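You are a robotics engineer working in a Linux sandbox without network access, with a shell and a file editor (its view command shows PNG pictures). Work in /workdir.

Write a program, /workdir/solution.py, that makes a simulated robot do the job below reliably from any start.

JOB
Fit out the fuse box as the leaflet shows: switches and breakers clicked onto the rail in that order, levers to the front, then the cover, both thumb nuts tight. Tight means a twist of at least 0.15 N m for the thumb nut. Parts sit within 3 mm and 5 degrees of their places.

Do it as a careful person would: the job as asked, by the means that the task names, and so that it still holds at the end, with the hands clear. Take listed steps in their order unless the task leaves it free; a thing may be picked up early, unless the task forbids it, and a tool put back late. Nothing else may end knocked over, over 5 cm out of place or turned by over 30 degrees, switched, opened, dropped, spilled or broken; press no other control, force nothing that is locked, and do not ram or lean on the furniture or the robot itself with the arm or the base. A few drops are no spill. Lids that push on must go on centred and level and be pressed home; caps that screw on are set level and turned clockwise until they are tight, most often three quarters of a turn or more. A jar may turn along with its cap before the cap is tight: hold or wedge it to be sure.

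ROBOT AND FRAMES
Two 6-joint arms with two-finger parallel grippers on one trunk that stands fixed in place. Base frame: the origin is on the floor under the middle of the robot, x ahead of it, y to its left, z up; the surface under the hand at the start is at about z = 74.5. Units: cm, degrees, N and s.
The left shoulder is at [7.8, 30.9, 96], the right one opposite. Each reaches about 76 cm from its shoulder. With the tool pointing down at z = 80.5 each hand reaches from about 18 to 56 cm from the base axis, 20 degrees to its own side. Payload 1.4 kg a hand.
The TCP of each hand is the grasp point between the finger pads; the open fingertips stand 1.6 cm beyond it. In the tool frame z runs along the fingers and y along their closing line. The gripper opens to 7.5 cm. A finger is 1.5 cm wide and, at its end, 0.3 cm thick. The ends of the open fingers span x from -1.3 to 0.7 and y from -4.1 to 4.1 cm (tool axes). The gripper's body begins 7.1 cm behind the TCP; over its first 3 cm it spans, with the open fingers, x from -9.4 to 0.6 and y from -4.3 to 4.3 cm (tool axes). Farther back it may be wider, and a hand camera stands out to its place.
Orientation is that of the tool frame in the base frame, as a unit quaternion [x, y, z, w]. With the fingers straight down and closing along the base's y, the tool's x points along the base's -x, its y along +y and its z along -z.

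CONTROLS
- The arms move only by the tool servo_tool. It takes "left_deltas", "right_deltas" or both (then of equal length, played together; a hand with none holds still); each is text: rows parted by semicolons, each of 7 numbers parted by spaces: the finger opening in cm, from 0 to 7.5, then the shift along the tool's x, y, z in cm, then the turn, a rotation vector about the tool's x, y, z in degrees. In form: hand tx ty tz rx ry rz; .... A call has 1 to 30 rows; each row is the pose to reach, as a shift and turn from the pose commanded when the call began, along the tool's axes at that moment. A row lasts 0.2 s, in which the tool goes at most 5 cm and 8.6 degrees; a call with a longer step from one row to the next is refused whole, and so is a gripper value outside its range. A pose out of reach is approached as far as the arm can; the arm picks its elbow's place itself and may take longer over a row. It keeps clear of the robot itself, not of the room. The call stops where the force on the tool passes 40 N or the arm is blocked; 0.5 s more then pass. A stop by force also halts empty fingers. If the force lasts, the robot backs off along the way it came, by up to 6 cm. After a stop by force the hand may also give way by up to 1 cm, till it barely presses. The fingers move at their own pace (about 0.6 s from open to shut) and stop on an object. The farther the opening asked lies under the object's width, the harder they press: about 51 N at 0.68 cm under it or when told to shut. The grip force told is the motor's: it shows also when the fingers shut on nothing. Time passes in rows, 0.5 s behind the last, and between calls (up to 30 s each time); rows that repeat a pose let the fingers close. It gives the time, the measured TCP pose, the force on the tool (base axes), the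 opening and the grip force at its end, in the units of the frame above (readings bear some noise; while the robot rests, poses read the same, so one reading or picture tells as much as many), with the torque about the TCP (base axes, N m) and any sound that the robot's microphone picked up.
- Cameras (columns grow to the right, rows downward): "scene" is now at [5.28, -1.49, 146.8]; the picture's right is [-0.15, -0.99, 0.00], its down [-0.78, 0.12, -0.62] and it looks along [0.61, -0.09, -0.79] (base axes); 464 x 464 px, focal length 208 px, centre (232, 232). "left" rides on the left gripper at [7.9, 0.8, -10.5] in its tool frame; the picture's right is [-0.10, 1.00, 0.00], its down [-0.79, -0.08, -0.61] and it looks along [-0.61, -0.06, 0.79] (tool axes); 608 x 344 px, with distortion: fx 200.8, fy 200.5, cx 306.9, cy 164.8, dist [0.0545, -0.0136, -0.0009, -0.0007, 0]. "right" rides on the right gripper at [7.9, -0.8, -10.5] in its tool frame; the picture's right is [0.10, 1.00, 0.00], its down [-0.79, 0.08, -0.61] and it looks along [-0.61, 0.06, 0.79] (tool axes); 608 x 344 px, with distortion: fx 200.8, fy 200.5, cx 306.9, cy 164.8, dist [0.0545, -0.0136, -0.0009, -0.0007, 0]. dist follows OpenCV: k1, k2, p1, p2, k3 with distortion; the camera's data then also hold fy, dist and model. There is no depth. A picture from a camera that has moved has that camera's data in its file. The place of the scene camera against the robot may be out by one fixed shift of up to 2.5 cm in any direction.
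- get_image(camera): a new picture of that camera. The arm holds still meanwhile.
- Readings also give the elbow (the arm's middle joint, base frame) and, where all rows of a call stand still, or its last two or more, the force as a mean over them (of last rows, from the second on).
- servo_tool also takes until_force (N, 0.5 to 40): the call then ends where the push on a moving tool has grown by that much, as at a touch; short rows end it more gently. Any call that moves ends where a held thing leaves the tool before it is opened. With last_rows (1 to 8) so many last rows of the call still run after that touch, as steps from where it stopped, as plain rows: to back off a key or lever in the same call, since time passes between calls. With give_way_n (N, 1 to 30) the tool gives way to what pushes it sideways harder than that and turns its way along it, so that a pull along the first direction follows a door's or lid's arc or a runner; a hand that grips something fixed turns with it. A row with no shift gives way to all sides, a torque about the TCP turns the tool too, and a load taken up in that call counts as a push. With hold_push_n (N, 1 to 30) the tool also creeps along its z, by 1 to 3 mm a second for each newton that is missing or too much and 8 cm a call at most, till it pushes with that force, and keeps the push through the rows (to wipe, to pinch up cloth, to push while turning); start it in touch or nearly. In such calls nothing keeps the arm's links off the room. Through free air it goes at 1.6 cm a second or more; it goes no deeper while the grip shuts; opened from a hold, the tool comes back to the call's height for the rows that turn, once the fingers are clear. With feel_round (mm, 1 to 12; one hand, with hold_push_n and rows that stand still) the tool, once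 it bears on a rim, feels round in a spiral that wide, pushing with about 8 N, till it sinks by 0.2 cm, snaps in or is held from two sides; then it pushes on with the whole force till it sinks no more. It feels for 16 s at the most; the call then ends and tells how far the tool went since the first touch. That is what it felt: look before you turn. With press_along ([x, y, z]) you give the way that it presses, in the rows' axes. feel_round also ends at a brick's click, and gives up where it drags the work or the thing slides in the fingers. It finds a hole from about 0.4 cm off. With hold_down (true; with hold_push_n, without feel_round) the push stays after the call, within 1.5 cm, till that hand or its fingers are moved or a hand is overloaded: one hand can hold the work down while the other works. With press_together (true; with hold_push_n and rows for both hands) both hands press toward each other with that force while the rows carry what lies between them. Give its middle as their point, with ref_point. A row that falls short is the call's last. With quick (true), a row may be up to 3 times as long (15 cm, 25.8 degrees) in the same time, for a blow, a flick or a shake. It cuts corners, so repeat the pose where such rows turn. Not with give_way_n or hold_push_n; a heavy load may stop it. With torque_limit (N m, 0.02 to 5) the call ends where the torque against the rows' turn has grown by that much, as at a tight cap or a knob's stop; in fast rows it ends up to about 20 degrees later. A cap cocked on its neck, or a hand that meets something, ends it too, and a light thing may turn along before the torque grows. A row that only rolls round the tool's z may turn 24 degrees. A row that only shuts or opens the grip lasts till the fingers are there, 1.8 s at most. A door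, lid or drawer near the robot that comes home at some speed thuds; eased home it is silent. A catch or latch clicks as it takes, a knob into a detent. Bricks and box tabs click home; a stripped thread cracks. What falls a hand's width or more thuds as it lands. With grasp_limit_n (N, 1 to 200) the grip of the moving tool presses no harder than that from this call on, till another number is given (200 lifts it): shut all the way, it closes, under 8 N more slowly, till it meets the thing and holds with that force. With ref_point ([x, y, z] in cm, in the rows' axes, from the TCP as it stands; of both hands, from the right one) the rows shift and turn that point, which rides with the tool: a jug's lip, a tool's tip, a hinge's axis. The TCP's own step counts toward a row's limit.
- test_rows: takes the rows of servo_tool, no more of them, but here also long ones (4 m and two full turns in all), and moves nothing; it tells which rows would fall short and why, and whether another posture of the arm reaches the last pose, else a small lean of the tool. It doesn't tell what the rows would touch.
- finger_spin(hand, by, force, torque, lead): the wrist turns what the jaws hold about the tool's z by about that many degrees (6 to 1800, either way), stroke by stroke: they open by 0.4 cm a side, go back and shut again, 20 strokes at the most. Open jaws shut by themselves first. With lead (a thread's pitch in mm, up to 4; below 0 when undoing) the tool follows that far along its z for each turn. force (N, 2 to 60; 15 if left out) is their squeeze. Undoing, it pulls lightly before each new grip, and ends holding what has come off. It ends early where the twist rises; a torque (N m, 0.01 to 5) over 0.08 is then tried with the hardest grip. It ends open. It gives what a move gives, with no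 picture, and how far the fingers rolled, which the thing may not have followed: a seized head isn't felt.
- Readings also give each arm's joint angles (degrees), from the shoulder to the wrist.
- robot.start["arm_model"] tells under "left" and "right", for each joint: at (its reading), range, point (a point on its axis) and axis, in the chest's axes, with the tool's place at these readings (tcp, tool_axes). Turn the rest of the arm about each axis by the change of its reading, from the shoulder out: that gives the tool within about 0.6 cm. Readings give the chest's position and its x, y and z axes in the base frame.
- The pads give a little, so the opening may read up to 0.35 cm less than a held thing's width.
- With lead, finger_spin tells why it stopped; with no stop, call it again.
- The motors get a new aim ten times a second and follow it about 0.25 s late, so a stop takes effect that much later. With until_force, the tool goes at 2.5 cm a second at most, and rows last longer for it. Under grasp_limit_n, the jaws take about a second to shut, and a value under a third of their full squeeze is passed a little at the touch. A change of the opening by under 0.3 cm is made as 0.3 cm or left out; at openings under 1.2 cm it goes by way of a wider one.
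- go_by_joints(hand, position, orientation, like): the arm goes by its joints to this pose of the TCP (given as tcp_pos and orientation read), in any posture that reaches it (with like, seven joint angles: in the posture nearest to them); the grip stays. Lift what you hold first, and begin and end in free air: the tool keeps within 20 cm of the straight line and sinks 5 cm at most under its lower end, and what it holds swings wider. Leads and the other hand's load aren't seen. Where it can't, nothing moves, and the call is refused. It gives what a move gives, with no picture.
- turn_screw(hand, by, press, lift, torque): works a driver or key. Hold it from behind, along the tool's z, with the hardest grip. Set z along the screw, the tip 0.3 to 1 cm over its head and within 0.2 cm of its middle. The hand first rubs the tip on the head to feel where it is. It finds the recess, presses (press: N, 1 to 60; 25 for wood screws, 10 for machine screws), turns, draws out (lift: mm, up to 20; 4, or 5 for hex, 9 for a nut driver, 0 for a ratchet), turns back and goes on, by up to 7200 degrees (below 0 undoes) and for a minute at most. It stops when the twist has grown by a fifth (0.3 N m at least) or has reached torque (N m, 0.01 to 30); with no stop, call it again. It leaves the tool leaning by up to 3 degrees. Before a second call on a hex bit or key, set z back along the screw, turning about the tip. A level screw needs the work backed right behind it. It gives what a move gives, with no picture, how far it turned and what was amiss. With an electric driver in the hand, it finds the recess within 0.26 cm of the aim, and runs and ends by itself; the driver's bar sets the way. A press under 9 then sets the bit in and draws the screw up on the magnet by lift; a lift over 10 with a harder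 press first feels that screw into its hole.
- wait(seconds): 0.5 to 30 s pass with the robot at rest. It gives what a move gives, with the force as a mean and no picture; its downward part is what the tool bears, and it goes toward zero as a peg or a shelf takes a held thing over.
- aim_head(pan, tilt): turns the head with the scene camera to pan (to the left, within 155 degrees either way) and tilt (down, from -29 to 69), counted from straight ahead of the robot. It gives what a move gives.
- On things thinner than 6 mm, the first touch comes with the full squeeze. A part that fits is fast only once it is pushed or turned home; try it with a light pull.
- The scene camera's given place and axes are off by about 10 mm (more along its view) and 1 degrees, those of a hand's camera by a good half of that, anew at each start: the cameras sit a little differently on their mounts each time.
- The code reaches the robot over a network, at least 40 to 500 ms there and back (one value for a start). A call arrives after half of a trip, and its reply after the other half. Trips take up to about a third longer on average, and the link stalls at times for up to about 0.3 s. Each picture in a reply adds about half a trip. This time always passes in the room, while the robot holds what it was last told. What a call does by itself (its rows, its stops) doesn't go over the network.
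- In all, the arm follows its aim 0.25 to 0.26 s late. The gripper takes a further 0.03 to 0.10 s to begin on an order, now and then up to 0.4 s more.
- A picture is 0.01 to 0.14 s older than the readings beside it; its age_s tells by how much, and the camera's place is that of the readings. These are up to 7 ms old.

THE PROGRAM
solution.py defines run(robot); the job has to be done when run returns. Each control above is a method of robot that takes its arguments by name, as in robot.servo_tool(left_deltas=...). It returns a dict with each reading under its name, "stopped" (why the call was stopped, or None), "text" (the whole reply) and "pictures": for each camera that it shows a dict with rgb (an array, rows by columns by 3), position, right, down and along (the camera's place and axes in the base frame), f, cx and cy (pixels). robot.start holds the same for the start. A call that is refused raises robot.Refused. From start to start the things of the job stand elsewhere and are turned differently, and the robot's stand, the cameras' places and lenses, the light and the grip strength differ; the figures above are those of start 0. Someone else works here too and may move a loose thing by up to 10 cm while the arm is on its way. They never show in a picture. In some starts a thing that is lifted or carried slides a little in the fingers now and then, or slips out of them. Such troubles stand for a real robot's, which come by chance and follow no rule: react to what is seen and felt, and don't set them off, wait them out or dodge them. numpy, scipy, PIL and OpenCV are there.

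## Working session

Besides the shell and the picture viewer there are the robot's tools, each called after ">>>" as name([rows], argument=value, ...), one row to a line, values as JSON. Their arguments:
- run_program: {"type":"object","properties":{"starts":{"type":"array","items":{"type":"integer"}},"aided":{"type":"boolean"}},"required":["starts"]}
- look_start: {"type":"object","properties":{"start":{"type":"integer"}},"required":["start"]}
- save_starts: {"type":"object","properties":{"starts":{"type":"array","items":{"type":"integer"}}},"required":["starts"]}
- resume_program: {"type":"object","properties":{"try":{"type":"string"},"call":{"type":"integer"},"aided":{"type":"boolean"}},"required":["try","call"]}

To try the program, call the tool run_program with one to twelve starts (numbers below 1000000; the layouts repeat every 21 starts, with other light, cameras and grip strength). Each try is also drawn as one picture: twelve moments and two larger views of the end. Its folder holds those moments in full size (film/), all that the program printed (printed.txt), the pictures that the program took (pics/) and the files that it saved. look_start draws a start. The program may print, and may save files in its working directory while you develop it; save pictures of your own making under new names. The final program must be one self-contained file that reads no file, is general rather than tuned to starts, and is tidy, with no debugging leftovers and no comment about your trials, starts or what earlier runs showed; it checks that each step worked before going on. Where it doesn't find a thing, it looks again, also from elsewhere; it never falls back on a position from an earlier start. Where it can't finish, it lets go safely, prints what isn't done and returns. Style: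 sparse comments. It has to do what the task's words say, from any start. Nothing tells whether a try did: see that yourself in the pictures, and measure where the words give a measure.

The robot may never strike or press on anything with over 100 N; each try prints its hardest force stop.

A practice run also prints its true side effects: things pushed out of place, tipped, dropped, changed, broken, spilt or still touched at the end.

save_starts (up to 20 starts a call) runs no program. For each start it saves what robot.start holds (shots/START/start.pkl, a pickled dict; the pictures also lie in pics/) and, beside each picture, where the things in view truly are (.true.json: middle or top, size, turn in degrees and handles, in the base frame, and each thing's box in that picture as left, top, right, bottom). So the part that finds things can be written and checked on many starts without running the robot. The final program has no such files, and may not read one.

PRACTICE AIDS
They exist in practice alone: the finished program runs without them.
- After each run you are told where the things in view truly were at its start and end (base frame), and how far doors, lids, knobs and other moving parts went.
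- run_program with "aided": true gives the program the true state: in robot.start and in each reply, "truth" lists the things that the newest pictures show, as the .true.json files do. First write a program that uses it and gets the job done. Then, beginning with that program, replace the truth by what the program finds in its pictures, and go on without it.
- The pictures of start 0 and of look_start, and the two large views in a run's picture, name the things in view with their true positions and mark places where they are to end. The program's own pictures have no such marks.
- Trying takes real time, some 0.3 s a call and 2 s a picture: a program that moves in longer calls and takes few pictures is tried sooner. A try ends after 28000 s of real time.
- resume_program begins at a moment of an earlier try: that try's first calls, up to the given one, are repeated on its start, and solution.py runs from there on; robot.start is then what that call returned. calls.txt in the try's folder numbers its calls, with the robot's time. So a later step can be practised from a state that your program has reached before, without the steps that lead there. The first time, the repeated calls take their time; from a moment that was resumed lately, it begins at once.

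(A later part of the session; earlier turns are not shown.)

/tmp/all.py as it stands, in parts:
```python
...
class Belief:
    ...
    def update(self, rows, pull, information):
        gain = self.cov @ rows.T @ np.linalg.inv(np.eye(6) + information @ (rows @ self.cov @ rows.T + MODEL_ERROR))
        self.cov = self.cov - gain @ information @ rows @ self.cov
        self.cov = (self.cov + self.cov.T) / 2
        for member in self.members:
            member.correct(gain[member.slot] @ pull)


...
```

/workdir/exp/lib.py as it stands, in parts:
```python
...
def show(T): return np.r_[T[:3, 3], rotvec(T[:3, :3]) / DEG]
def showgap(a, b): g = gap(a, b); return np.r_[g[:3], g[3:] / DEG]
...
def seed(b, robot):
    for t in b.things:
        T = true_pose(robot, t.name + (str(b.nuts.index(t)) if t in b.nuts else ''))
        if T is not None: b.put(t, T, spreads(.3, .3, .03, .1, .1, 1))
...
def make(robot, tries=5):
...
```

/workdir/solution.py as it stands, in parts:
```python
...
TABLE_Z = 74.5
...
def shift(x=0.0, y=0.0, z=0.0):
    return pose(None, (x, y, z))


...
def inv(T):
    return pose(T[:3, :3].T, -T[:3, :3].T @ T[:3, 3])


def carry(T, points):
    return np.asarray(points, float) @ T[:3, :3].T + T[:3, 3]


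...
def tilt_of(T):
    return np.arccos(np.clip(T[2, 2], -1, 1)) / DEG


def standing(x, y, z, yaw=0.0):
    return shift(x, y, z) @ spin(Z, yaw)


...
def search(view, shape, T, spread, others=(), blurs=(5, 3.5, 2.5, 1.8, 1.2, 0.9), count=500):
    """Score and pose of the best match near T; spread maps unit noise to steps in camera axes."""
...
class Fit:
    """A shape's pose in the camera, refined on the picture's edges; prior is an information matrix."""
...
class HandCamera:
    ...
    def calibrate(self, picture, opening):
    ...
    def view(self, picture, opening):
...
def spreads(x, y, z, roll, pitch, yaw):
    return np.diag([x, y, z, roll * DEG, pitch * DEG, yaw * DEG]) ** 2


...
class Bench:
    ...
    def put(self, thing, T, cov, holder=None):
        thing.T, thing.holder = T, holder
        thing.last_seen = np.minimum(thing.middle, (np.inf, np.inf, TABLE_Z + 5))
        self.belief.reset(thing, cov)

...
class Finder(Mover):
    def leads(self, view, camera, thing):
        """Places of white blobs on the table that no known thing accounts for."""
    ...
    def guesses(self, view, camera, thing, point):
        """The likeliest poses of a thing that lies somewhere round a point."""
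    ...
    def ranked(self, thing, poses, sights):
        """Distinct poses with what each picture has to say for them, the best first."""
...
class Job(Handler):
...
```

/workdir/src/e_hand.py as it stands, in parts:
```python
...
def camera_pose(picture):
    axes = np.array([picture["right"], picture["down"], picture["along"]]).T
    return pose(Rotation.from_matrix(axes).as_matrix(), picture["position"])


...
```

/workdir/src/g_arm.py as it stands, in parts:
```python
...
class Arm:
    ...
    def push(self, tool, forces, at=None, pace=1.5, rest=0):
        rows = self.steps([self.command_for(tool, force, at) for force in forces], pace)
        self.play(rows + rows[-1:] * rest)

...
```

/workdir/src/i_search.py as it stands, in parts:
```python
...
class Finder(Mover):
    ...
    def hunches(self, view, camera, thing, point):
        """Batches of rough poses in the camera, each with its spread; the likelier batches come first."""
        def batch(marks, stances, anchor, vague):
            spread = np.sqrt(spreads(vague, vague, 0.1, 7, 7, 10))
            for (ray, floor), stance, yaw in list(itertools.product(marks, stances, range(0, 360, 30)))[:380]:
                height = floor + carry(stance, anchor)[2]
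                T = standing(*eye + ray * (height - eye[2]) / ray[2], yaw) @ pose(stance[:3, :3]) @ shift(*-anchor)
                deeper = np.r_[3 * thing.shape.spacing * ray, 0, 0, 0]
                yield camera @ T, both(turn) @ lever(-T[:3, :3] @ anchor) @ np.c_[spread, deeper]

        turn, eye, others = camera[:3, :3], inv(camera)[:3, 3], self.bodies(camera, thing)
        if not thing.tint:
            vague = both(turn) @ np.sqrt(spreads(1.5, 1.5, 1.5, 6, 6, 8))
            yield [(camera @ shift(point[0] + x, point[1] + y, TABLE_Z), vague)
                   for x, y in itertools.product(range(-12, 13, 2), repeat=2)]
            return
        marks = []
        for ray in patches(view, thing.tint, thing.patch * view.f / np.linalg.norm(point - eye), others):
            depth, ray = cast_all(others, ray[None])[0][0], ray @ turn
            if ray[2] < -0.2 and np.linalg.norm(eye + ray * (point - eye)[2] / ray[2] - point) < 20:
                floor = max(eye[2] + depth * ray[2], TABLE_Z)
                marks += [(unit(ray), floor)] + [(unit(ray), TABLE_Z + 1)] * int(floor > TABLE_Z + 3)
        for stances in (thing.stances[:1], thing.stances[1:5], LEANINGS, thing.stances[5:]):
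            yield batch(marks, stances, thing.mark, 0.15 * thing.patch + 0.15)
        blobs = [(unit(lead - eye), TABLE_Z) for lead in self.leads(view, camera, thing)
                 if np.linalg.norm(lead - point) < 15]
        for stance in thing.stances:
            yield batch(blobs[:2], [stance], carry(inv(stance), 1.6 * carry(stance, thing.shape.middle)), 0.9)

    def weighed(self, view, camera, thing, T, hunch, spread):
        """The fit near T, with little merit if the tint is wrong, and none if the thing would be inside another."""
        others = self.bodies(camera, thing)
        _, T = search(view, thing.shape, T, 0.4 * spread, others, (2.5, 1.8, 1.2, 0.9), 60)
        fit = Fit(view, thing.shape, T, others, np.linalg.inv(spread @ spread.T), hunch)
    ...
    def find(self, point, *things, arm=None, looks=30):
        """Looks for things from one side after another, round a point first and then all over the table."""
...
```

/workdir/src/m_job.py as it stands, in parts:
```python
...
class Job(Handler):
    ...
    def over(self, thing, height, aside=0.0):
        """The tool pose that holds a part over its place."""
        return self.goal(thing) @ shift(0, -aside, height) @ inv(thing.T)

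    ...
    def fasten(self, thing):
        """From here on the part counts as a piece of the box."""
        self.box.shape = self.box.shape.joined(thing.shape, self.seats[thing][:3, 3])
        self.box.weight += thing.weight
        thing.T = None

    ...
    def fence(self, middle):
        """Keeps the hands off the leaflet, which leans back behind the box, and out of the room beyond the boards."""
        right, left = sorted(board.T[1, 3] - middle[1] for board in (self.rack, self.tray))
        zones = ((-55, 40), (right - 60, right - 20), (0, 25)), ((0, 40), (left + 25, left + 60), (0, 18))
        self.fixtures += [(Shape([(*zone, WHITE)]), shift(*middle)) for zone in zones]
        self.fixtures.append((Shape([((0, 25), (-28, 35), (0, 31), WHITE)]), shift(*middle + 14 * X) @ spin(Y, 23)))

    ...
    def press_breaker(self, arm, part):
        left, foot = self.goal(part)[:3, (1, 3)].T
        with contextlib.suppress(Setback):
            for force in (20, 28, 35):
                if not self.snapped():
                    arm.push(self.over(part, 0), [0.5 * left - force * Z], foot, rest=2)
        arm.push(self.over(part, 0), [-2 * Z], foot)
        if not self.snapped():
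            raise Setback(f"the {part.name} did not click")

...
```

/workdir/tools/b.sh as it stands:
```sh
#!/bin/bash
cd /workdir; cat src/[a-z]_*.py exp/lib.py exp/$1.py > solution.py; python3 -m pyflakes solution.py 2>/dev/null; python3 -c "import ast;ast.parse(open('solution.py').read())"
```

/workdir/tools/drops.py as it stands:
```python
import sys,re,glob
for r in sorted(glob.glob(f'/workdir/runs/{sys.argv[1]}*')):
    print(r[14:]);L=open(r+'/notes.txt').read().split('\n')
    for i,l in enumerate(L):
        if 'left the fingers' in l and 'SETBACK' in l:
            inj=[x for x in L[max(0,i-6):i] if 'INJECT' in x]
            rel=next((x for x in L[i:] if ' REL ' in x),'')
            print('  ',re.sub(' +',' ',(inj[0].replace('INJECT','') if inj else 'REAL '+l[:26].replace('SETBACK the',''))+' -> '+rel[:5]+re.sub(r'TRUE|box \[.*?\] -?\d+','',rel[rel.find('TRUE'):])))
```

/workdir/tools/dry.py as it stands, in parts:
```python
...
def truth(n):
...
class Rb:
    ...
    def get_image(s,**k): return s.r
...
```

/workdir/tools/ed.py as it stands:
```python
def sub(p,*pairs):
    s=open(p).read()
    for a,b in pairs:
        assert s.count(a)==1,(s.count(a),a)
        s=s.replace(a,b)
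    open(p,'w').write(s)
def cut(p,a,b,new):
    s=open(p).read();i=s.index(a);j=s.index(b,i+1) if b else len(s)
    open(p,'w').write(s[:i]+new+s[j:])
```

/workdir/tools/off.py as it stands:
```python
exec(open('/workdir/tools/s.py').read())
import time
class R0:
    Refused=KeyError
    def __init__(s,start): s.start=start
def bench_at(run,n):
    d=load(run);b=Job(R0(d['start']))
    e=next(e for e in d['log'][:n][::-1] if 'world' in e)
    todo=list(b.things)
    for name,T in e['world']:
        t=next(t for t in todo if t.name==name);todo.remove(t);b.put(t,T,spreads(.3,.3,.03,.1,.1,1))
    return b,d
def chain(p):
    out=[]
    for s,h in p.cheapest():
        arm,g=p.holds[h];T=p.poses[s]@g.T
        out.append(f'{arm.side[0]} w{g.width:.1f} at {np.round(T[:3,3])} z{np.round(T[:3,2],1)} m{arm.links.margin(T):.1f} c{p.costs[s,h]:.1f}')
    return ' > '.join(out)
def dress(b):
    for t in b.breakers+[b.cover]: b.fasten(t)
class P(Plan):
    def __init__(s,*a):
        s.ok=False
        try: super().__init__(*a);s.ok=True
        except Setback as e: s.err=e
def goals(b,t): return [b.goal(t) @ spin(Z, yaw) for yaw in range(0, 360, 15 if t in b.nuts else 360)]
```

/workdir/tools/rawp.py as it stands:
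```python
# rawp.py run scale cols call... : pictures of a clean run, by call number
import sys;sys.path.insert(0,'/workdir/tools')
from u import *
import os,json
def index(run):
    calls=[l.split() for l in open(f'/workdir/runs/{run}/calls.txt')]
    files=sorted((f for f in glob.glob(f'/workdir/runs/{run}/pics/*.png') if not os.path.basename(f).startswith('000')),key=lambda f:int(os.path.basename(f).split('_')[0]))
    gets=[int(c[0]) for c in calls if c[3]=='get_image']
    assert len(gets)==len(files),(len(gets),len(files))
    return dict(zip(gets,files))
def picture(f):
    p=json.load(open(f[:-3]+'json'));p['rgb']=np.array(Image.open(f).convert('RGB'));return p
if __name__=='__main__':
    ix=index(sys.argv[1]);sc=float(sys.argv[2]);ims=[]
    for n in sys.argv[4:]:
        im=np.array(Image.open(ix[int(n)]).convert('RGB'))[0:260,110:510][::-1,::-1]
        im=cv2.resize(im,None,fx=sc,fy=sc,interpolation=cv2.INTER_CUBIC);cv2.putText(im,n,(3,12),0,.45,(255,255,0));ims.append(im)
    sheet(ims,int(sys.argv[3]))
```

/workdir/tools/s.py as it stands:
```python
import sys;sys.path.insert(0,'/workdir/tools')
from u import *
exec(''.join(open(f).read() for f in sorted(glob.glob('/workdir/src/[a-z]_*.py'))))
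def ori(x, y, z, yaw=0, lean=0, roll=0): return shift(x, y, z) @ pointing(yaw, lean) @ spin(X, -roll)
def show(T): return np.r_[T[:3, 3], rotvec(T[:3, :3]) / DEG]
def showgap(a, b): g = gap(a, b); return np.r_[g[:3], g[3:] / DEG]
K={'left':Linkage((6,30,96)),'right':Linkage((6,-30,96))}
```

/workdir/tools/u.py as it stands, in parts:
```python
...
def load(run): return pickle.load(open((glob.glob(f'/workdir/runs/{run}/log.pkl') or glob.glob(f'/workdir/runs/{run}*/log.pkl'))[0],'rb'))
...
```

>>> run_program(starts=[46,50,53,56,60,63])

```text
start 46: the program ran to its end; ended at 1221 s after 490 calls; force stops 0; side effects: none; picture: runs/024_start46/film.png
truly, at the start (base frame, cm): fuse box cover middle [48.5, -45.5, 77.5], turned -90.0 degrees; red main switch middle [55.2, 26.5, 79.3], turned -90.0 degrees; orange safety switch middle [55.2, 41.5, 79.3], turned -90.0 degrees; purple breaker middle [43.6, 31.0, 79.3], turned -90.0 degrees; yellow breaker middle [43.6, 42.5, 79.3], turned -90.0 degrees; blue breaker middle [55.2, 34.0, 79.3], turned -90.0 degrees; black breaker middle [43.6, 25.5, 79.3], turned -90.0 degrees; green breaker middle [43.6, 36.8, 79.3], turned -90.0 degrees; thumb nut middle [38.0, -40.5, 76.8], turned -90.0 degrees; thumb nut middle [37.0, -48.3, 76.6], turned -134.0 degrees; fuse box middle [49.0, -12.5, 78.8], turned -90.0 degrees; breaker board middle [49.4, 34.0, 75.3], turned -90.0 degrees; cover board middle [46.5, -45.5, 75.5], turned -90.0 degrees; fuse box leaflet middle [72.6, -18.5, 87.8], turned -90.0 degrees
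truly, at the end (base frame, cm): fuse box cover middle [48.3, -11.1, 82.6], turned -90.0 degrees; red main switch middle [48.3, -4.7, 80.2], turned -89.0 degrees; orange safety switch middle [48.3, -8.3, 80.2], turned -89.0 degrees; purple breaker middle [48.3, -11.0, 80.2], turned -89.0 degrees; yellow breaker middle [48.3, -12.8, 80.2], turned -89.0 degrees; blue breaker middle [48.4, -14.6, 80.2], turned -89.0 degrees; black breaker middle [48.4, -16.4, 80.2], turned -89.0 degrees; green breaker middle [48.4, -18.2, 80.2], turned -89.0 degrees; thumb nut middle [48.2, 0.8, 83.4], turned 58.0 degrees; thumb nut middle [48.5, -22.8, 83.4], turned -104.0 degrees; cover board middle [46.5, -45.5, 75.5], turned -90.0 degrees; breaker board middle [49.4, 34.0, 75.3], turned -90.0 degrees
truly, parts that move: vice handle turns from 0 (shut) to 4900 (open) degrees: 0 at the start, 0 to 0 on the way, 0 at the end; vice jaw slides from -2 (shut) to 55 (open) mm: -2 at the start, -2 to -2 on the way, -2 at the end
orange part, try 1: stopped in row 5 (left hand): the arm was blocked; the commanded pose is now the measured one
The fuse box is fitted out.

start 50: the program ran to its end; ended at 1361 s after 510 calls; force stops 0; side effects: none; picture: runs/024_start50/film.png
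truly, at the start (base frame, cm): fuse box cover middle [48.5, -35.5, 77.5], turned -90.0 degrees; red main switch middle [53.6, 35.2, 79.3], turned -91.0 degrees; orange safety switch middle [53.8, 50.2, 79.3], turned -91.0 degrees; purple breaker middle [42.1, 39.8, 79.3], turned -91.0 degrees; yellow breaker middle [42.2, 51.3, 79.3], turned -91.0 degrees; blue breaker middle [53.7, 42.7, 79.3], turned -91.0 degrees; black breaker middle [42.0, 34.3, 79.3], turned -91.0 degrees; green breaker middle [42.1, 45.6, 79.3], turned -91.0 degrees; thumb nut middle [35.9, -31.0, 76.0], turned 133.0 degrees; thumb nut middle [27.4, -39.6, 75.7], turned 164.0 degrees; cover board middle [46.5, -35.5, 75.5], turned -90.0 degrees; breaker board middle [47.9, 42.8, 75.3], turned -91.0 degrees; polishing rag middle [38.2, -82.9, 96.1], its own corners [[24.5, -96.2, 96.1], [50.5, -96.6, 96.1], [51.3, -70.4, 96.1], [25.2, -69.9, 96.1]], 100% lying open
truly, at the end (base frame, cm): fuse box cover middle [48.8, -2.4, 82.6], turned -91.0 degrees; red main switch middle [48.9, 4.0, 80.2], turned -91.0 degrees; orange safety switch middle [48.8, 0.4, 80.2], turned -91.0 degrees; purple breaker middle [48.8, -2.3, 80.2], turned -91.0 degrees; yellow breaker middle [48.8, -4.1, 80.2], turned -91.0 degrees; blue breaker middle [48.7, -5.9, 80.2], turned -91.0 degrees; black breaker middle [48.7, -7.7, 80.2], turned -91.0 degrees; green breaker middle [48.7, -9.5, 80.2], turned -91.0 degrees; thumb nut middle [48.6, -14.1, 83.4], turned -57.0 degrees; thumb nut middle [48.9, 9.5, 83.4], turned 118.0 degrees; cover board middle [46.5, -35.5, 75.5], turned -90.0 degrees; breaker board middle [47.9, 42.8, 75.3], turned -91.0 degrees; polishing rag middle [38.2, -82.9, 96.1], its own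 corners [[24.5, -96.2, 96.1], [50.5, -96.6, 96.1], [51.3, -70.4, 96.1], [25.2, -69.9, 96.1]], 100% lying open
truly, parts that move: vice handle turns from 0 (shut) to 4900 (open) degrees: 0 at the start, 0 to 0 on the way, 0 at the end; vice jaw slides from -2 (shut) to 55 (open) mm: -2 at the start, -2 to -2 on the way, -2 at the end
thumb nut, try 1: the thumb nut left the fingers
The fuse box is fitted out.

start 53: the program ran to its end; ended at 2717 s after 771 calls; force stops 0; side effects: none; picture: runs/024_start53/film.png
truly, at the start (base frame, cm): fuse box cover middle [55.2, -46.4, 77.5], turned -94.0 degrees; red main switch middle [58.0, 27.7, 79.3], turned -84.0 degrees; orange safety switch middle [56.4, 42.6, 79.3], turned -84.0 degrees; purple breaker middle [46.0, 31.0, 79.3], turned -84.0 degrees; yellow breaker middle [44.8, 42.4, 79.3], turned -84.0 degrees; blue breaker middle [57.2, 35.2, 79.3], turned -84.0 degrees; black breaker middle [46.6, 25.5, 79.3], turned -84.0 degrees; green breaker middle [45.4, 36.7, 79.3], turned -84.0 degrees; thumb nut middle [45.0, -40.7, 76.8], turned -94.0 degrees; thumb nut middle [43.6, -47.6, 76.6], turned -70.0 degrees; fuse box middle [54.0, -12.5, 78.8], turned -90.0 degrees; breaker board middle [51.4, 34.6, 75.3], turned -84.0 degrees
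truly, at the end (base frame, cm): fuse box cover middle [53.7, -10.0, 82.6], turned -92.0 degrees; red main switch middle [53.9, -3.7, 80.2], turned -93.0 degrees; orange safety switch middle [53.8, -7.3, 80.2], turned -93.0 degrees; purple breaker middle [53.7, -10.0, 80.2], turned -93.0 degrees; yellow breaker middle [53.6, -11.8, 80.2], turned -93.0 degrees; blue breaker middle [53.5, -13.6, 80.2], turned -93.0 degrees; black breaker middle [53.4, -15.4, 80.2], turned -93.0 degrees; green breaker middle [53.3, -17.2, 80.2], turned -93.0 degrees; thumb nut middle [54.2, 1.8, 83.4], turned 54.0 degrees; thumb nut middle [53.1, -21.7, 83.4], turned 165.0 degrees; breaker board middle [51.4, 34.6, 75.3], turned -84.0 degrees; cover board middle [53.2, -46.2, 75.5], turned -94.0 degrees
truly, parts that move: vice handle turns from 0 (shut) to 4900 (open) degrees: 0 at the start, 0 to 0 on the way, 0 at the end; vice jaw slides from -2 (shut) to 55 (open) mm: -2 at the start, -2 to -2 on the way, -2 at the end
black part, try 1: the black part left the fingers
black part, try 2: not found: black part
black part, try 3: not found: black part
black part, try 4: the black part is not where it should be
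thumb nut, try 1: the thumb nut is not where it should be
thumb nut, try 2: the thumb nut left the fingers
The fuse box is fitted out.

start 56: the program ran to its end; ended at 1539 s after 555 calls; force stops 0; side effects: none; picture: runs/024_start56/film.png
truly, at the start (base frame, cm): fuse box cover middle [53.5, -40.5, 77.5], turned -90.0 degrees; red main switch middle [59.3, 31.0, 79.3], turned -90.0 degrees; orange safety switch middle [59.3, 46.0, 79.3], turned -90.0 degrees; purple breaker middle [47.7, 35.5, 79.3], turned -90.0 degrees; yellow breaker middle [47.7, 47.0, 79.3], turned -90.0 degrees; blue breaker middle [59.3, 38.5, 79.3], turned -90.0 degrees; black breaker middle [47.7, 30.0, 79.3], turned -90.0 degrees; green breaker middle [47.7, 41.3, 79.3], turned -90.0 degrees; thumb nut middle [43.0, -35.5, 76.8], turned -90.0 degrees; thumb nut middle [42.9, -42.5, 76.6], turned -180.0 degrees; fuse box middle [54.0, -7.5, 78.8], turned -90.0 degrees; breaker board middle [53.5, 38.5, 75.3], turned -90.0 degrees; cover board middle [51.5, -40.5, 75.5], turned -90.0 degrees
truly, at the end (base frame, cm): fuse box cover middle [53.8, -6.0, 82.6], turned -89.0 degrees; red main switch middle [53.7, 0.3, 80.2], turned -89.0 degrees; orange safety switch middle [53.7, -3.3, 80.2], turned -89.0 degrees; purple breaker middle [53.8, -6.0, 80.2], turned -89.0 degrees; yellow breaker middle [53.8, -7.8, 80.2], turned -89.0 degrees; blue breaker middle [53.8, -9.6, 80.2], turned -89.0 degrees; black breaker middle [53.8, -11.4, 80.2], turned -89.0 degrees; green breaker middle [53.9, -13.2, 80.2], turned -89.0 degrees; thumb nut middle [53.6, 5.8, 83.4], turned -157.0 degrees; thumb nut middle [53.9, -17.8, 83.4], turned -98.0 degrees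; cover board middle [51.5, -40.5, 75.5], turned -90.0 degrees; breaker board middle [53.5, 38.5, 75.3], turned -90.0 degrees
truly, parts that move: vice handle turns from 0 (shut) to 4900 (open) degrees: 0 at the start, 0 to 0 on the way, 0 at the end; vice jaw slides from -2 (shut) to 55 (open) mm: -2 at the start, -2 to -2 on the way, -2 at the end
thumb nut, try 1: the thumb nut has moved
The fuse box is fitted out.

start 60: the program ran to its end; ended at 1510 s after 583 calls; force stops 0; side effects: none; picture: runs/024_start60/film.png
truly, at the start (base frame, cm): fuse box cover middle [53.5, -50.5, 77.5], turned -90.0 degrees; red main switch middle [60.0, 22.3, 79.3], turned -87.0 degrees; orange safety switch middle [59.3, 37.3, 79.3], turned -87.0 degrees; purple breaker middle [48.2, 26.3, 79.3], turned -87.0 degrees; yellow breaker middle [47.7, 37.7, 79.3], turned -87.0 degrees; blue breaker middle [59.7, 29.8, 79.3], turned -87.0 degrees; black breaker middle [48.5, 20.8, 79.3], turned -87.0 degrees; green breaker middle [48.0, 32.0, 79.3], turned -87.0 degrees; thumb nut middle [43.0, -45.5, 76.8], turned -90.0 degrees; thumb nut middle [38.0, -56.9, 75.7], turned 52.0 degrees; cover board middle [51.5, -50.5, 75.5], turned -90.0 degrees; breaker board middle [53.9, 29.5, 75.3], turned -87.0 degrees
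truly, at the end (base frame, cm): fuse box cover middle [53.8, -16.0, 82.6], turned -91.0 degrees; red main switch middle [53.9, -9.8, 80.2], turned -91.0 degrees; orange safety switch middle [53.8, -13.4, 80.2], turned -91.0 degrees; purple breaker middle [53.8, -16.1, 80.2], turned -91.0 degrees; yellow breaker middle [53.8, -17.9, 80.2], turned -91.0 degrees; blue breaker middle [53.7, -19.7, 80.2], turned -91.0 degrees; black breaker middle [53.7, -21.5, 80.2], turned -91.0 degrees; green breaker middle [53.7, -23.3, 80.2], turned -91.0 degrees; thumb nut middle [54.0, -4.3, 83.4], turned -155.0 degrees; thumb nut middle [53.6, -27.9, 83.4], turned 79.0 degrees; cover board middle [51.5, -50.5, 75.5], turned -90.0 degrees; breaker board middle [53.8, 29.5, 75.3], turned -87.0 degrees; fuse box middle [53.8, -16.1, 78.8], turned -91.0 degrees
truly, parts that move: vice handle turns from 0 (shut) to 4900 (open) degrees: 0 at the start, 0 to 0 on the way, 0 at the end; vice jaw slides from -2 (shut) to 55 (open) mm: -2 at the start, -2 to -2 on the way, -2 at the end
The fuse box is fitted out.

start 63: the program ran to its end; ended at 1621 s after 577 calls; force stops 0; side effects: none; picture: runs/024_start63/film.png
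truly, at the start (base frame, cm): fuse box cover middle [53.5, -55.5, 77.5], turned -90.0 degrees; red main switch middle [60.1, 17.3, 79.3], turned -84.0 degrees; orange safety switch middle [58.6, 32.2, 79.3], turned -84.0 degrees; purple breaker middle [48.1, 20.7, 79.3], turned -84.0 degrees; yellow breaker middle [47.0, 32.1, 79.3], turned -84.0 degrees; blue breaker middle [59.3, 24.8, 79.3], turned -84.0 degrees; black breaker middle [48.6, 15.2, 79.3], turned -84.0 degrees; green breaker middle [47.5, 26.4, 79.3], turned -84.0 degrees; thumb nut middle [43.0, -50.5, 76.8], turned -90.0 degrees; thumb nut middle [43.0, -60.5, 76.8], turned -90.0 degrees; fuse box middle [54.0, -22.5, 78.8], turned -90.0 degrees; breaker board middle [53.6, 24.2, 75.3], turned -84.0 degrees; vice handle middle [59.3, 64.0, 77.7], turned to 0.0 degrees (shut 0.0, open 4900.0); cover board middle [51.5, -55.5, 75.5], turned -90.0 degrees
truly, at the end (base frame, cm): fuse box cover middle [54.5, -19.8, 82.6], turned -91.0 degrees; red main switch middle [54.6, -13.4, 80.2], turned -91.0 degrees; orange safety switch middle [54.5, -17.0, 80.2], turned -91.0 degrees; purple breaker middle [54.4, -19.7, 80.2], turned -91.0 degrees; yellow breaker middle [54.4, -21.5, 80.2], turned -91.0 degrees; blue breaker middle [54.4, -23.3, 80.2], turned -91.0 degrees; black breaker middle [54.3, -25.1, 80.2], turned -91.0 degrees; green breaker middle [54.3, -26.9, 80.2], turned -91.0 degrees; thumb nut middle [54.7, -7.9, 83.4], turned -119.0 degrees; thumb nut middle [54.2, -31.5, 83.4], turned 24.0 degrees; cover board middle [51.5, -55.5, 75.5], turned -90.0 degrees; breaker board middle [53.6, 24.2, 75.3], turned -84.0 degrees; fuse box middle [54.4, -19.7, 78.8], turned -91.0 degrees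; vice handle middle [59.3, 64.0, 77.7], turned to 0.0 degrees (shut 0.0, open 4900.0)
truly, parts that move: vice handle turns from 0 (shut) to 4900 (open) degrees: 0 at the start, 0 to 0 on the way, 0 at the end; vice jaw slides from -2 (shut) to 55 (open) mm: -2 at the start, -2 to -2 on the way, -2 at the end
The fuse box is fitted out.
```

```bash
cd /workdir && cp solution.py v/solution_024.py; grep -n -v "servo_tool$\|get_image$\|wait$" runs/024_start46/calls.txt | head -20; awk '$2>225 && $2<345' runs/024_start46/calls.txt | awk '{printf "%s:%s:%s ", $1,$2,substr($4,1,3)}'
```

```text
5:5 8.3 s aim_head
354:354 660.7 s finger_spin
361:361 722.7 s finger_spin
367:367 799.8 s finger_spin
373:373 822.6 s finger_spin
436:436 973.0 s finger_spin
443:443 1032.8 s finger_spin
450:450 1111.9 s finger_spin
455:455 1145.3 s finger_spin
462:462 1166.1 s finger_spin
109:225.6:ser 110:226.6:ser 111:226.7:get 112:228.5:ser 113:229.7:ser 114:231.7:ser 115:231.8:get 116:234.2:ser 117:235.6:ser 118:237.6:ser 119:238.3:ser 120:239.5:ser 121:241.1:ser 122:244.7:ser 123:244.7:get 124:246.2:ser 125:247.2:ser 126:247.3:get 127:248.3:ser 128:249.5:ser 129:251.2:ser 130:252.8:ser 131:252.9:get 132:253.7:get 133:256.1:ser 134:260.1:ser 135:261.1:ser 136:261.2:get 137:262.7:ser 138:263.7:ser 139:264.7:ser 140:264.8:get 141:266.3:ser 142:267.3:ser 143:268.5:ser 144:270.5:ser 145:270.6:get 146:273.1:ser 147:274.9:ser 148:275.7:ser 149:276.9:ser 150:278.5:ser 151:283.0:ser 152:283.1:get 153:284.8:ser 154:285.8:ser 155:286.0:get 156:287.1:ser 157:288.3:ser 158:289.5:ser 159:291.1:ser 160:291.1:get 161:292.0:get 162:294.3:ser 163:299.4:ser 164:300.4:ser 165:300.5:get 166:302.1:ser 167:303.1:ser 168:303.2:get 169:304.8:ser 170:305.8:ser 171:306.8:ser 172:307.7:ser 173:308.9:ser 174:310.9:ser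 175:311.0:get 176:313.4:ser 177:315.2:ser 178:316.0:ser 179:317.2:ser 180:318.8:ser 181:323.0:ser 182:323.1:get 183:324.6:ser 184:324.7:get 185:325.8:ser 186:327.0:ser 187:328.0:ser 188:329.1:ser 189:330.7:ser 190:330.8:get 191:331.8:get 192:334.1:ser 193:338.8:ser 194:339.8:ser 195:339.9:get 196:341.4:ser 197:342.4:ser 198:343.4:ser 199:344.4:ser 200:344.5:get 
```

View /workdir/runs/024_start53/film.png

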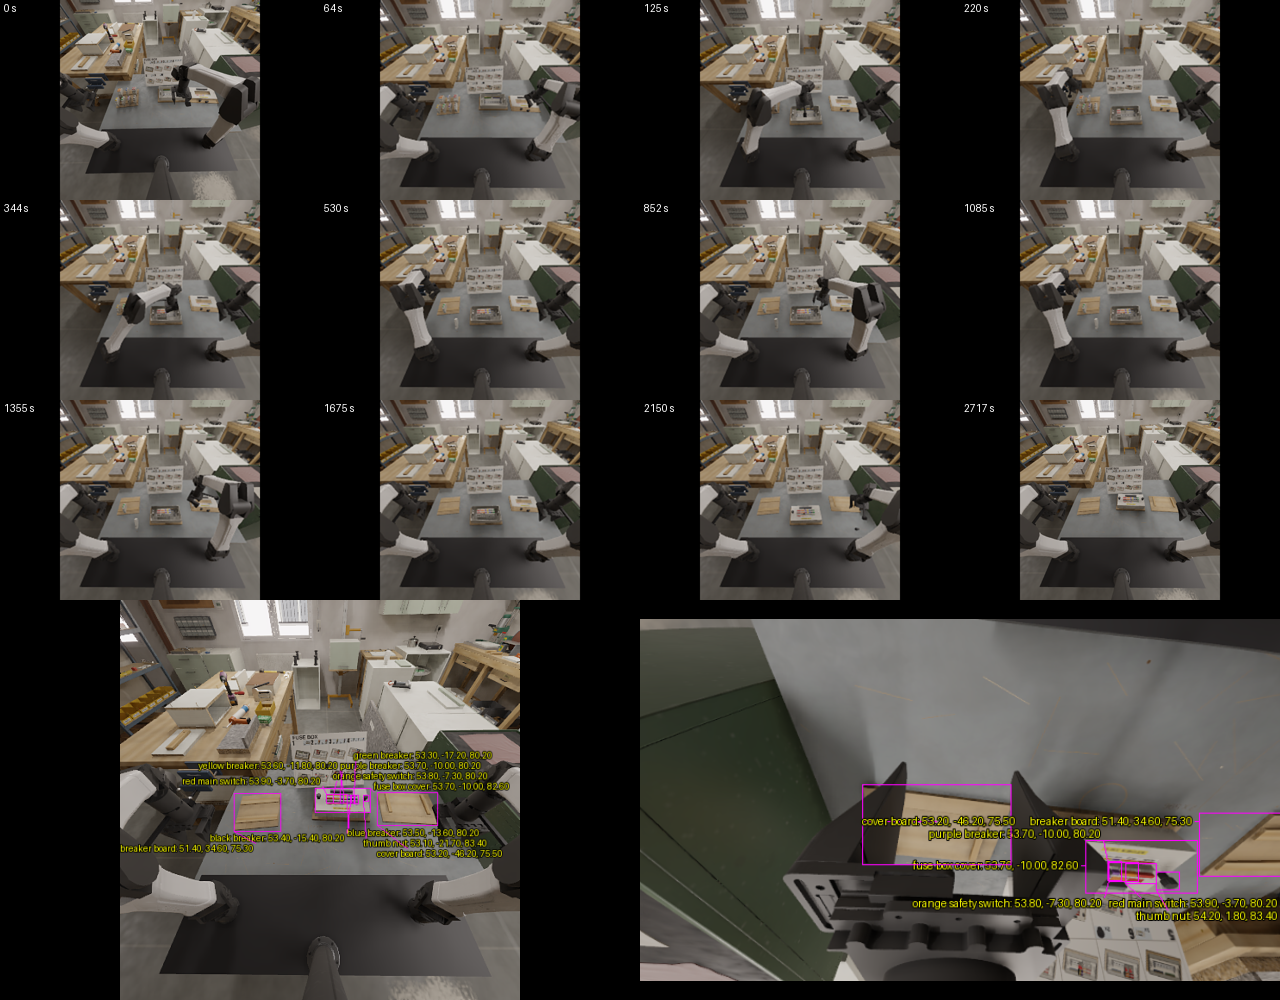

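```bash
cd /workdir && python3 - <<'EOF'
exec(open('/workdir/tools/s.py').read())
from rawp import index,picture
run='024_start53';ix=index(run);calls={int(l.split()[0]):l.split() for l in open(f'runs/{run}/calls.txt')}
out=[]
for n,f in ix.items():
    if 380<float(calls[n][1])<1600:
        C=camera_pose(picture(f));ray=C[:3,:3]@np.array([0,-.33,1]);P=C[:3,3]+ray*(77-C[2,3])/ray[2]
        out.append(f"{n}:{float(calls[n][1]):.0f}{f.split('_')[-1][0]}({P[0]:.0f},{P[1]:.0f})")
print(' '.join(out))
EOF
awk '$2>150 && $2<226' runs/024_start46/calls.txt | awk '{printf "%s:%s:%s ", $1,$2,substr($4,1,3)}'
```

```text
195:394l(59,35) 198:397l(57,35) 204:404l(56,35) 208:413l(32,21) 214:421l(33,21) 218:428l(33,19) 220:430l(34,21) 225:436l(33,21) 226:438l(33,21) 230:445l(39,-13) 235:451l(39,-9) 240:458l(39,-6) 247:471l(46,22) 249:473l(46,24) 255:481l(46,25) 256:482l(46,25) 260:489l(46,24) 262:502l(32,21) 264:517l(34,22) 266:531l(53,47) 268:546l(31,17) 270:561l(46,24) 273:578r(32,-38) 276:593l(43,20) 278:608l(53,20) 280:622l(44,36) 282:636l(31,20) 284:652l(61,44) 286:665l(54,36) 288:677l(32,36) 290:692l(61,47) 292:708l(43,3) 294:722l(55,3) 296:734l(61,35) 298:747l(21,22) 301:764r(40,-31) 304:780l(32,4) 306:797l(23,36) 308:810l(61,36) 310:819l(24,5) 312:821l(24,5) 315:839r(30,-48) 317:852r(44,-13) 319:867r(55,-13) 321:880r(33,-13) 323:894r(26,-13) 325:910r(44,-31) 329:926l(46,24) 331:940l(32,20) 333:955l(34,22) 335:968l(52,47) 337:982l(31,17) 339:997l(46,24) 342:1013r(32,-38) 345:1028l(42,20) 347:1043l(54,20) 349:1057l(44,36) 351:1070l(31,20) 353:1085l(61,44) 355:1097l(54,36) 357:1109l(32,36) 359:1123l(61,47) 361:1138l(43,3) 363:1151l(55,3) 365:1163l(61,35) 367:1177l(21,22) 370:1196r(40,-30) 373:1213l(32,4) 375:1230l(23,36) 377:1243l(61,36) 379:1254l(61,36) 381:1268l(27,4) 384:1286r(44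,-13) 386:1301r(55,-13) 388:1315r(33,-13) 390:1329r(26,-13) 392:1345r(44,-31) 396:1362l(46,24) 398:1376l(32,20) 400:1390l(34,22) 402:1403l(52,46) 404:1418l(31,17) 407:1435l(24,21) 410:1438l(25,22) 415:1445l(26,22) 419:1454l(31,31) 425:1462l(31,31) 429:1469l(23,38) 433:1475l(30,30) 435:1490l(34,28) 438:1507l(29,32) 440:1509l(30,32) 446:1517l(30,32) 450:1528l(31,33) 456:1536l(31,34) 460:1544l(27,24) 462:1546l(27,25) 468:1554l(28,26) 472:1564l(31,44) 478:1572l(32,45) 482:1581l(33,41) 484:1584l(31,42) 490:1591l(31,42) 491:1592l(31,42)
50:151.6:ser 51:151.7:get 52:152.8:get 53:155.1:ser 54:158.6:ser 55:159.6:ser 56:159.7:get 57:161.3:ser 58:162.3:ser 59:163.3:ser 60:163.3:get 61:164.9:ser 62:165.9:ser 63:166.9:ser 64:167.9:ser 65:169.1:ser 66:171.1:ser 67:171.2:get 68:173.6:ser 69:175.2:ser 70:176.0:ser 71:177.2:ser 72:178.8:ser 73:182.9:ser 74:183.0:get 75:184.8:ser 76:184.9:get 77:186.0:ser 78:187.2:ser 79:188.2:ser 80:189.6:ser 81:191.2:ser 82:191.3:get 83:192.1:get 84:194.7:ser 85:199.6:ser 86:200.8:ser 87:200.8:get 88:202.4:ser 89:203.4:ser 90:204.4:ser 91:205.4:ser 92:205.5:get 93:207.3:ser 94:208.3:ser 95:209.3:ser 96:210.4:ser 97:212.4:ser 98:212.5:get 99:214.9:ser 100:217.2:ser 101:219.0:ser 102:219.0:get 103:219.8:get 104:221.1:ser 105:221.9:ser 106:222.9:ser 107:223.0:get 108:224.6:ser 109:225.6:ser 
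```

```bash
cd /workdir && python3 tools/rawp.py 024_start53 1 3 262 264 268 282 288 404 && cp v/a.png v/b.png && python3 tools/rawp.py 024_start46 0.8 4 87 92 98 103 107 111 115 145
```

```text
(no output)
```

View /workdir/v/b.png

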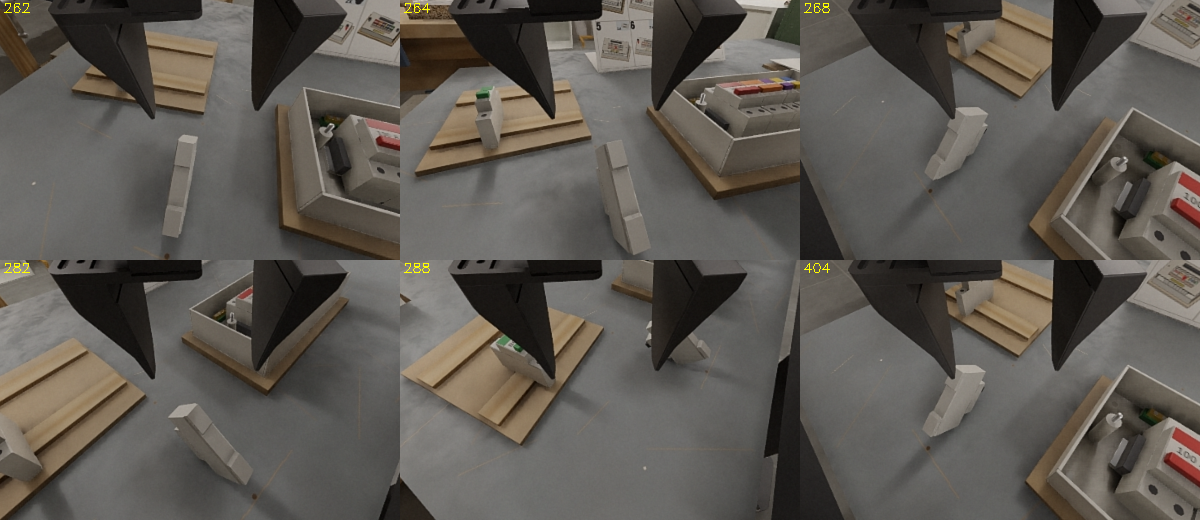

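View /workdir/v/a.png

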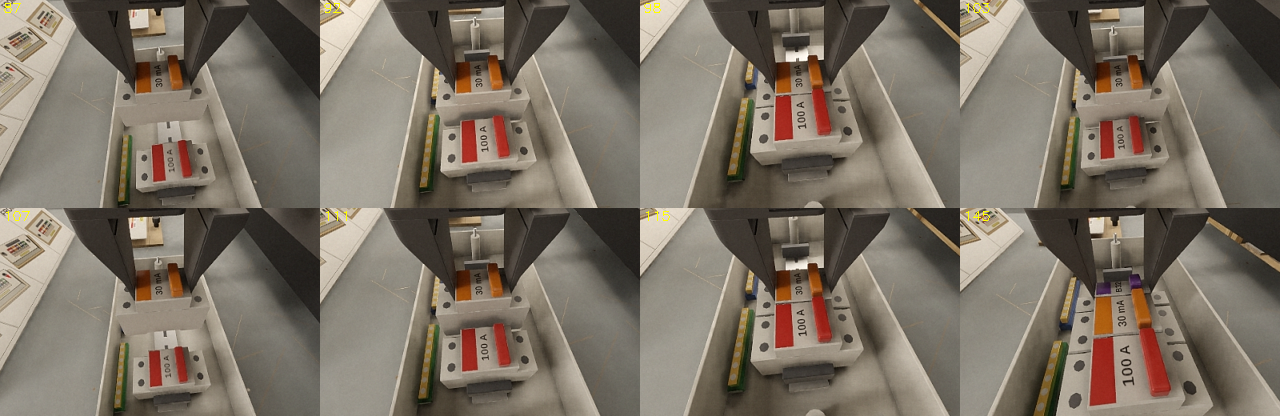

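```bash
cd /workdir && python3 - <<'EOF'
import sys;sys.path.insert(0,'tools')
from ed import sub
sub('src/m_job.py',('''foot, rest=2)
        arm.push(self.over(part, 0), [-2 * Z], foot)
''','''foot, rest=2)
            arm.push(self.over(part, 0), [-2 * Z], foot)
'''))
EOF
cat tools/refind.py; cat exp/e10.py
cat > exp/e11.py <<'EOF'
def main(robot):
    robot.start = dict(robot.start)
    pics = {c: robot.get_image(camera=c)['pictures'][c] for c in ('scene', 'left', 'right')}
    r = robot.wait(seconds=0.5)
    print([k for k in robot.start], 'arm_model' in robot.start)
    robot.start.update(r); robot.start['pictures'] = pics
    b = make(robot); seed(b, robot); b.fence(b.box.T[:3, 3]); b.home = b.box.T
    for part in b.breakers[:5]: b.fasten(part)
    black = b.breakers[5]; print(robot.truth.get('black breaker'))
    try: b.find(np.array([46, 24, 79.5]), black, looks=11); print('found', show(black.T))
    except Setback as e: print(e)
EOF
bash tools/b.sh e11
```

```text
exec(open('/workdir/tools/off.py').read())
def replay(run,n0,n1,name,nfast,verbose=True):
    b,d=bench_at(run,n0);L=d['log']
    for t in b.breakers[:nfast]: b.fasten(t)
    t=next(t for t in b.things if t.name.startswith(name));t.T=None
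    true=[x for e in L[:n1] for x in e['r'].get('truth') or [] if x['name'].startswith(name)][-1];print(run,true['centre'],true['tilt'])
    sights,rank=[],[]
    for n in range(n0,n1):
        e=L[n-1]
        if e['tag']!='get_image' or e['kw']['camera']=='scene': continue
        side=e['kw']['camera'];arm=getattr(b,side);rd=next(x['r'] for x in L[:n][::-1] if 'clock' in x['r'] and side+'_tcp_pos' in x['r']);arm.note(rd)
        ref=next(x for x in L[:n][::-1] if 'mount' in x and x['kw'].get('camera')==side)
        arm.camera.tool=ref['mount'];tool=nudged(arm.read,gap(ref['read'],ref['tool'])) if ref is e else arm.read@inv(ref['read'])@ref['tool']
        for nm,T in ref['world']:
            if nm!=t.name and 'nut' not in nm: next(x for x in b.things if x.name==nm).T=T
        view=arm.camera.view(e['r']['pictures'][side],7.5);cam=arm.camera.tool@inv(tool)
        eye=inv(cam)[:3,3];ray=tool[:3,:3]@(-.33,0,.94);spot=eye+ray*(76.5-eye[2])/ray[2]
        leads=b.leads(view,cam,t);out=f'{n} spot {spot.round()[:2]} leads {[tuple(l.round()[:2].tolist()) for l in leads]}'
        if np.linalg.norm(spot[:2]-true['centre'][:2])<13:
            t0=time.time();sights=sights[-3:]+[(view,cam)]
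            rank=b.ranked(t,[T for T,_ in rank[:4]]+b.guesses(view,cam,t,spot),sights)
            out+=' '+' '.join(f'{carry(T,t.shape.middle).round(1)} t{tilt_of(T):.0f} {v.round(1)};' for T,v in rank[:2])+' %.0fs'%(time.time()-t0)
        print(out)
if __name__=='__main__': replay(sys.argv[1],int(sys.argv[2]),int(sys.argv[3]),sys.argv[4],int(sys.argv[5]))
def main(robot):
    b = make(robot, 3)
    b.persist(b.survey, b.box); b.persist(b.fetch_box, b.box)
    for part, spot, k in ((b.breakers[2], (53, 16), 1), (b.breakers[0], (22, 26), 1), (b.breakers[3], (25, 40), 3)):
      try:
        keep = part.grips; part.grips = [Grip(g.T, g.width, g.cost, True) for g in keep]
        for _ in range(8):
            plan = Plan(b, part, [standing(*spot, TABLE_Z, yaw) @ part.stances[j] for yaw in range(0, 360, 20) for j in (k, k + 1)])
            if not part.holder: b.pick(part, plan.arm, plan.grip, plan.opening); b.check(plan.arm, part)
            else:
                b.set_down(part, plan.next_pose)
                if plan.arrives: break
        part.grips = keep
        b.review(part)
        for _ in range(2):
            st = next(b.strokes(part), None); note('RAKE', part.name, st and st[2], tru(robot, part.name))
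            with contextlib.suppress(Setback): b.rake(part)
            b.recover(part); note('RAKED', tru(robot, part.name))
      except Setback: b.stand_clear()
    part = b.nuts[0]; b.review(part)
    for _ in range(2):
        st = next(b.strokes(part), None); note('RAKE', part.name, st and st[2], tru(robot, 'thumb nut0'), tru(robot, 'thumb nut1'))
        with contextlib.suppress(Setback): b.rake(part)
        b.recover(part); note('RAKED', tru(robot, 'thumb nut0'), tru(robot, 'thumb nut1'))
```

```bash
cd /workdir && rm exp/e11.py && cat src/[a-z]_*.py > solution.py && cat > tools/re53.py <<'EOF'
exec(open('/workdir/tools/off.py').read())
from rawp import index,picture
import os
b=Job(R0(pickle.load(open('shots/11/start.pkl','rb'))));ix=index('024_start53');arm=b.left
p0=picture('runs/024_start53/pics/'+sorted(f for f in os.listdir('runs/024_start53/pics') if f.endswith('left.png'))[1])
arm.camera.samples=[]
for n in (262,268,282): arm.camera.calibrate(picture(ix[n]),7.5)
c=spreads(.3,.3,.03,.1,.1,1)
b.put(b.box,shift(38.5,-2,TABLE_Z),c);b.put(b.rack,standing(51.4,34.6,TABLE_Z,6),c);b.put(b.tray,standing(53.2,-46.2,TABLE_Z,-4),c);b.put(b.breakers[6],standing(45.4,36.7,75.65,6),c)
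for t in b.breakers[:5]: b.fasten(t)
t=b.breakers[5];NS=(262,264,268,282,331,333,337,398,400,404)
views={n:arm.camera.view(picture(ix[n]),7.5) for n in NS}
if not os.path.exists('v/cams53.pkl'):
    cams={}
    for n,v in views.items():
        cam=inv(camera_pose(picture(ix[n])))
        f=max((Fit(v,b.box.shape,search(v,b.box.shape,cam@shift(dx,dy)@b.box.T,np.sqrt(spreads(1.5,1.5,1.5,4,4,4)))[1]) for dx in (-2,0,2) for dy in (-2,0,2)),key=lambda f:f.merit)
        cams[n]=f.T@inv(b.box.T);print(n,round(f.quality,2),showgap(inv(cam),inv(cams[n])))
    pickle.dump(cams,open('v/cams53.pkl','wb'))
cams=pickle.load(open('v/cams53.pkl','rb'))
if __name__=='__main__':
  for group in ((262,264,268,282),(331,333,337)):
    sights,rank=[],[]
    for n in group:
        v,cam=views[n],cams[n];t0=time.time();sights=sights[-3:]+[(v,cam)]
        g=b.guesses(v,cam,t,np.array([32,21,77.]))
        rank=b.ranked(t,[T for T,_ in rank[:4]]+g,sights)
        print(n,[tuple(l.round()[:2].tolist()) for l in b.leads(v,cam,t)],len(g),' '.join(f'{carry(T,t.shape.middle).round(1)} t{tilt_of(T):.0f} x{T[2,0]:.1f} {v.round(1)};' for T,v in rank[:3]),'%.0fs'%(time.time()-t0))
EOF
python3 tools/re53.py
```

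```text
262 0.91 [-0.66  2.15  0.35  0.17 -3.17 -0.5 ]
264 0.9 [-0.43  2.53  0.41  0.02 -2.8  -0.4 ]
268 0.87 [-0.7   1.82  0.43 -0.5  -3.41 -0.71]
282 0.88 [-0.26  2.58  0.64  0.08 -3.02 -0.59]
331 0.91 [-0.68  2.16  0.36  0.17 -3.16 -0.51]
333 0.9 [-0.5   2.42  0.45  0.14 -2.86 -0.54]
337 0.87 [-0.7   1.88  0.46 -0.59 -3.37 -0.75]
398 0.91 [-0.7   2.15  0.37  0.16 -3.17 -0.49]
400 0.9 [-0.44  2.5   0.43  0.07 -2.81 -0.42]
404 0.87 [-0.69  1.84  0.46 -0.53 -3.36 -0.69]
262 [(36.0, 25.0)] 2  9s
264 [(54.0, 50.0)] 0  9s
268 [(34.0, 27.0)] 3  10s
282 [(35.0, 23.0), (62.0, 47.0), (62.0, 43.0), (66.0, 25.0), (48.0, 47.0)] 0  12s
331 [(36.0, 25.0), (60.0, 22.0)] 1 [32.1  6.  81.2] t149 x-0.3 [0.2]; 9s
333 [(54.0, 50.0)] 0 [31.9  6.  81.3] t145 x-0.2 [0.2 0.2]; 10s
337 [(34.0, 27.0)] 3 [30.7 24.4 78. ] t139 x-0.7 [0.5 0.4 0.8]; 13s
```

```bash
cd /workdir && python3 - <<'EOF'
import sys;sys.path.insert(0,'tools')
from ed import sub
sub('src/i_search.py',('''        for stance in thing.stances:
            yield batch(blobs[:2], [stance], carry(inv(stance), 1.6 * carry(stance, thing.shape.middle)), 0.9)
''','''        for stance in thing.stances:
            yield batch(blobs[:2], [stance], carry(inv(stance), 1.6 * carry(stance, thing.shape.middle)), 0.9)
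        # Of a part that is propped up, the raised end catches the light.
        for stance in thing.stances[5:]:
            heights = thing.shape.skin @ stance[2, :3]
            yield batch(blobs[:2], [stance], thing.shape.skin[heights > heights.max() - 1.5].mean(0), 0.6)
'''))
EOF
python3 tools/re53.py; python3 tools/drops.py 022_start28 | tail -4;  python3 tools/drops.py 022_start36 | tail -3
```

```text
262 [(36.0, 25.0)] 2  10s
264 [(54.0, 50.0)] 0  8s
268 [(34.0, 27.0)] 3  10s
282 [(35.0, 23.0), (62.0, 47.0), (62.0, 43.0), (66.0, 25.0), (48.0, 47.0)] 2 [30.7 24.5 78.2] t139 x0.7 [0.8 0.4 0.5 0.5]; 12s
331 [(36.0, 25.0), (60.0, 22.0)] 1 [32.1  6.  81.2] t149 x-0.3 [0.2]; 9s
333 [(54.0, 50.0)] 0 [31.9  6.  81.3] t145 x-0.2 [0.2 0.2]; 9s
337 [(34.0, 27.0)] 3 [30.7 24.4 78. ] t139 x-0.7 [0.5 0.4 0.8]; 11s
   [158] purple part [40.13 -0.99 91.33] -> [170] [16.3 11.42 0.9 ] yaw 140.0 tilt 90 
   [260] yellow part [38.15 -5.62 86.74] -> [271] [ 1.39 -6.23 4.6 ] yaw 0.0 tilt 66 
   [333] blue part [34.11 46.09 88.95] -> [343] [ 6.25 48.7 1.8 ] yaw 92.0 tilt 86 
   [425] black part [47.67 30.89 84.2 ] -> [511] [-0.5 34.51 3.7 ] yaw -12.0 tilt 137 
022_start36
   [68] red part [53.26 23.81 90.81] -> [78] [16.16 26.32 3.6 ] yaw -9.0 tilt 0 
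   [120] orange part [43.06 3.09 91.66] -> 
```

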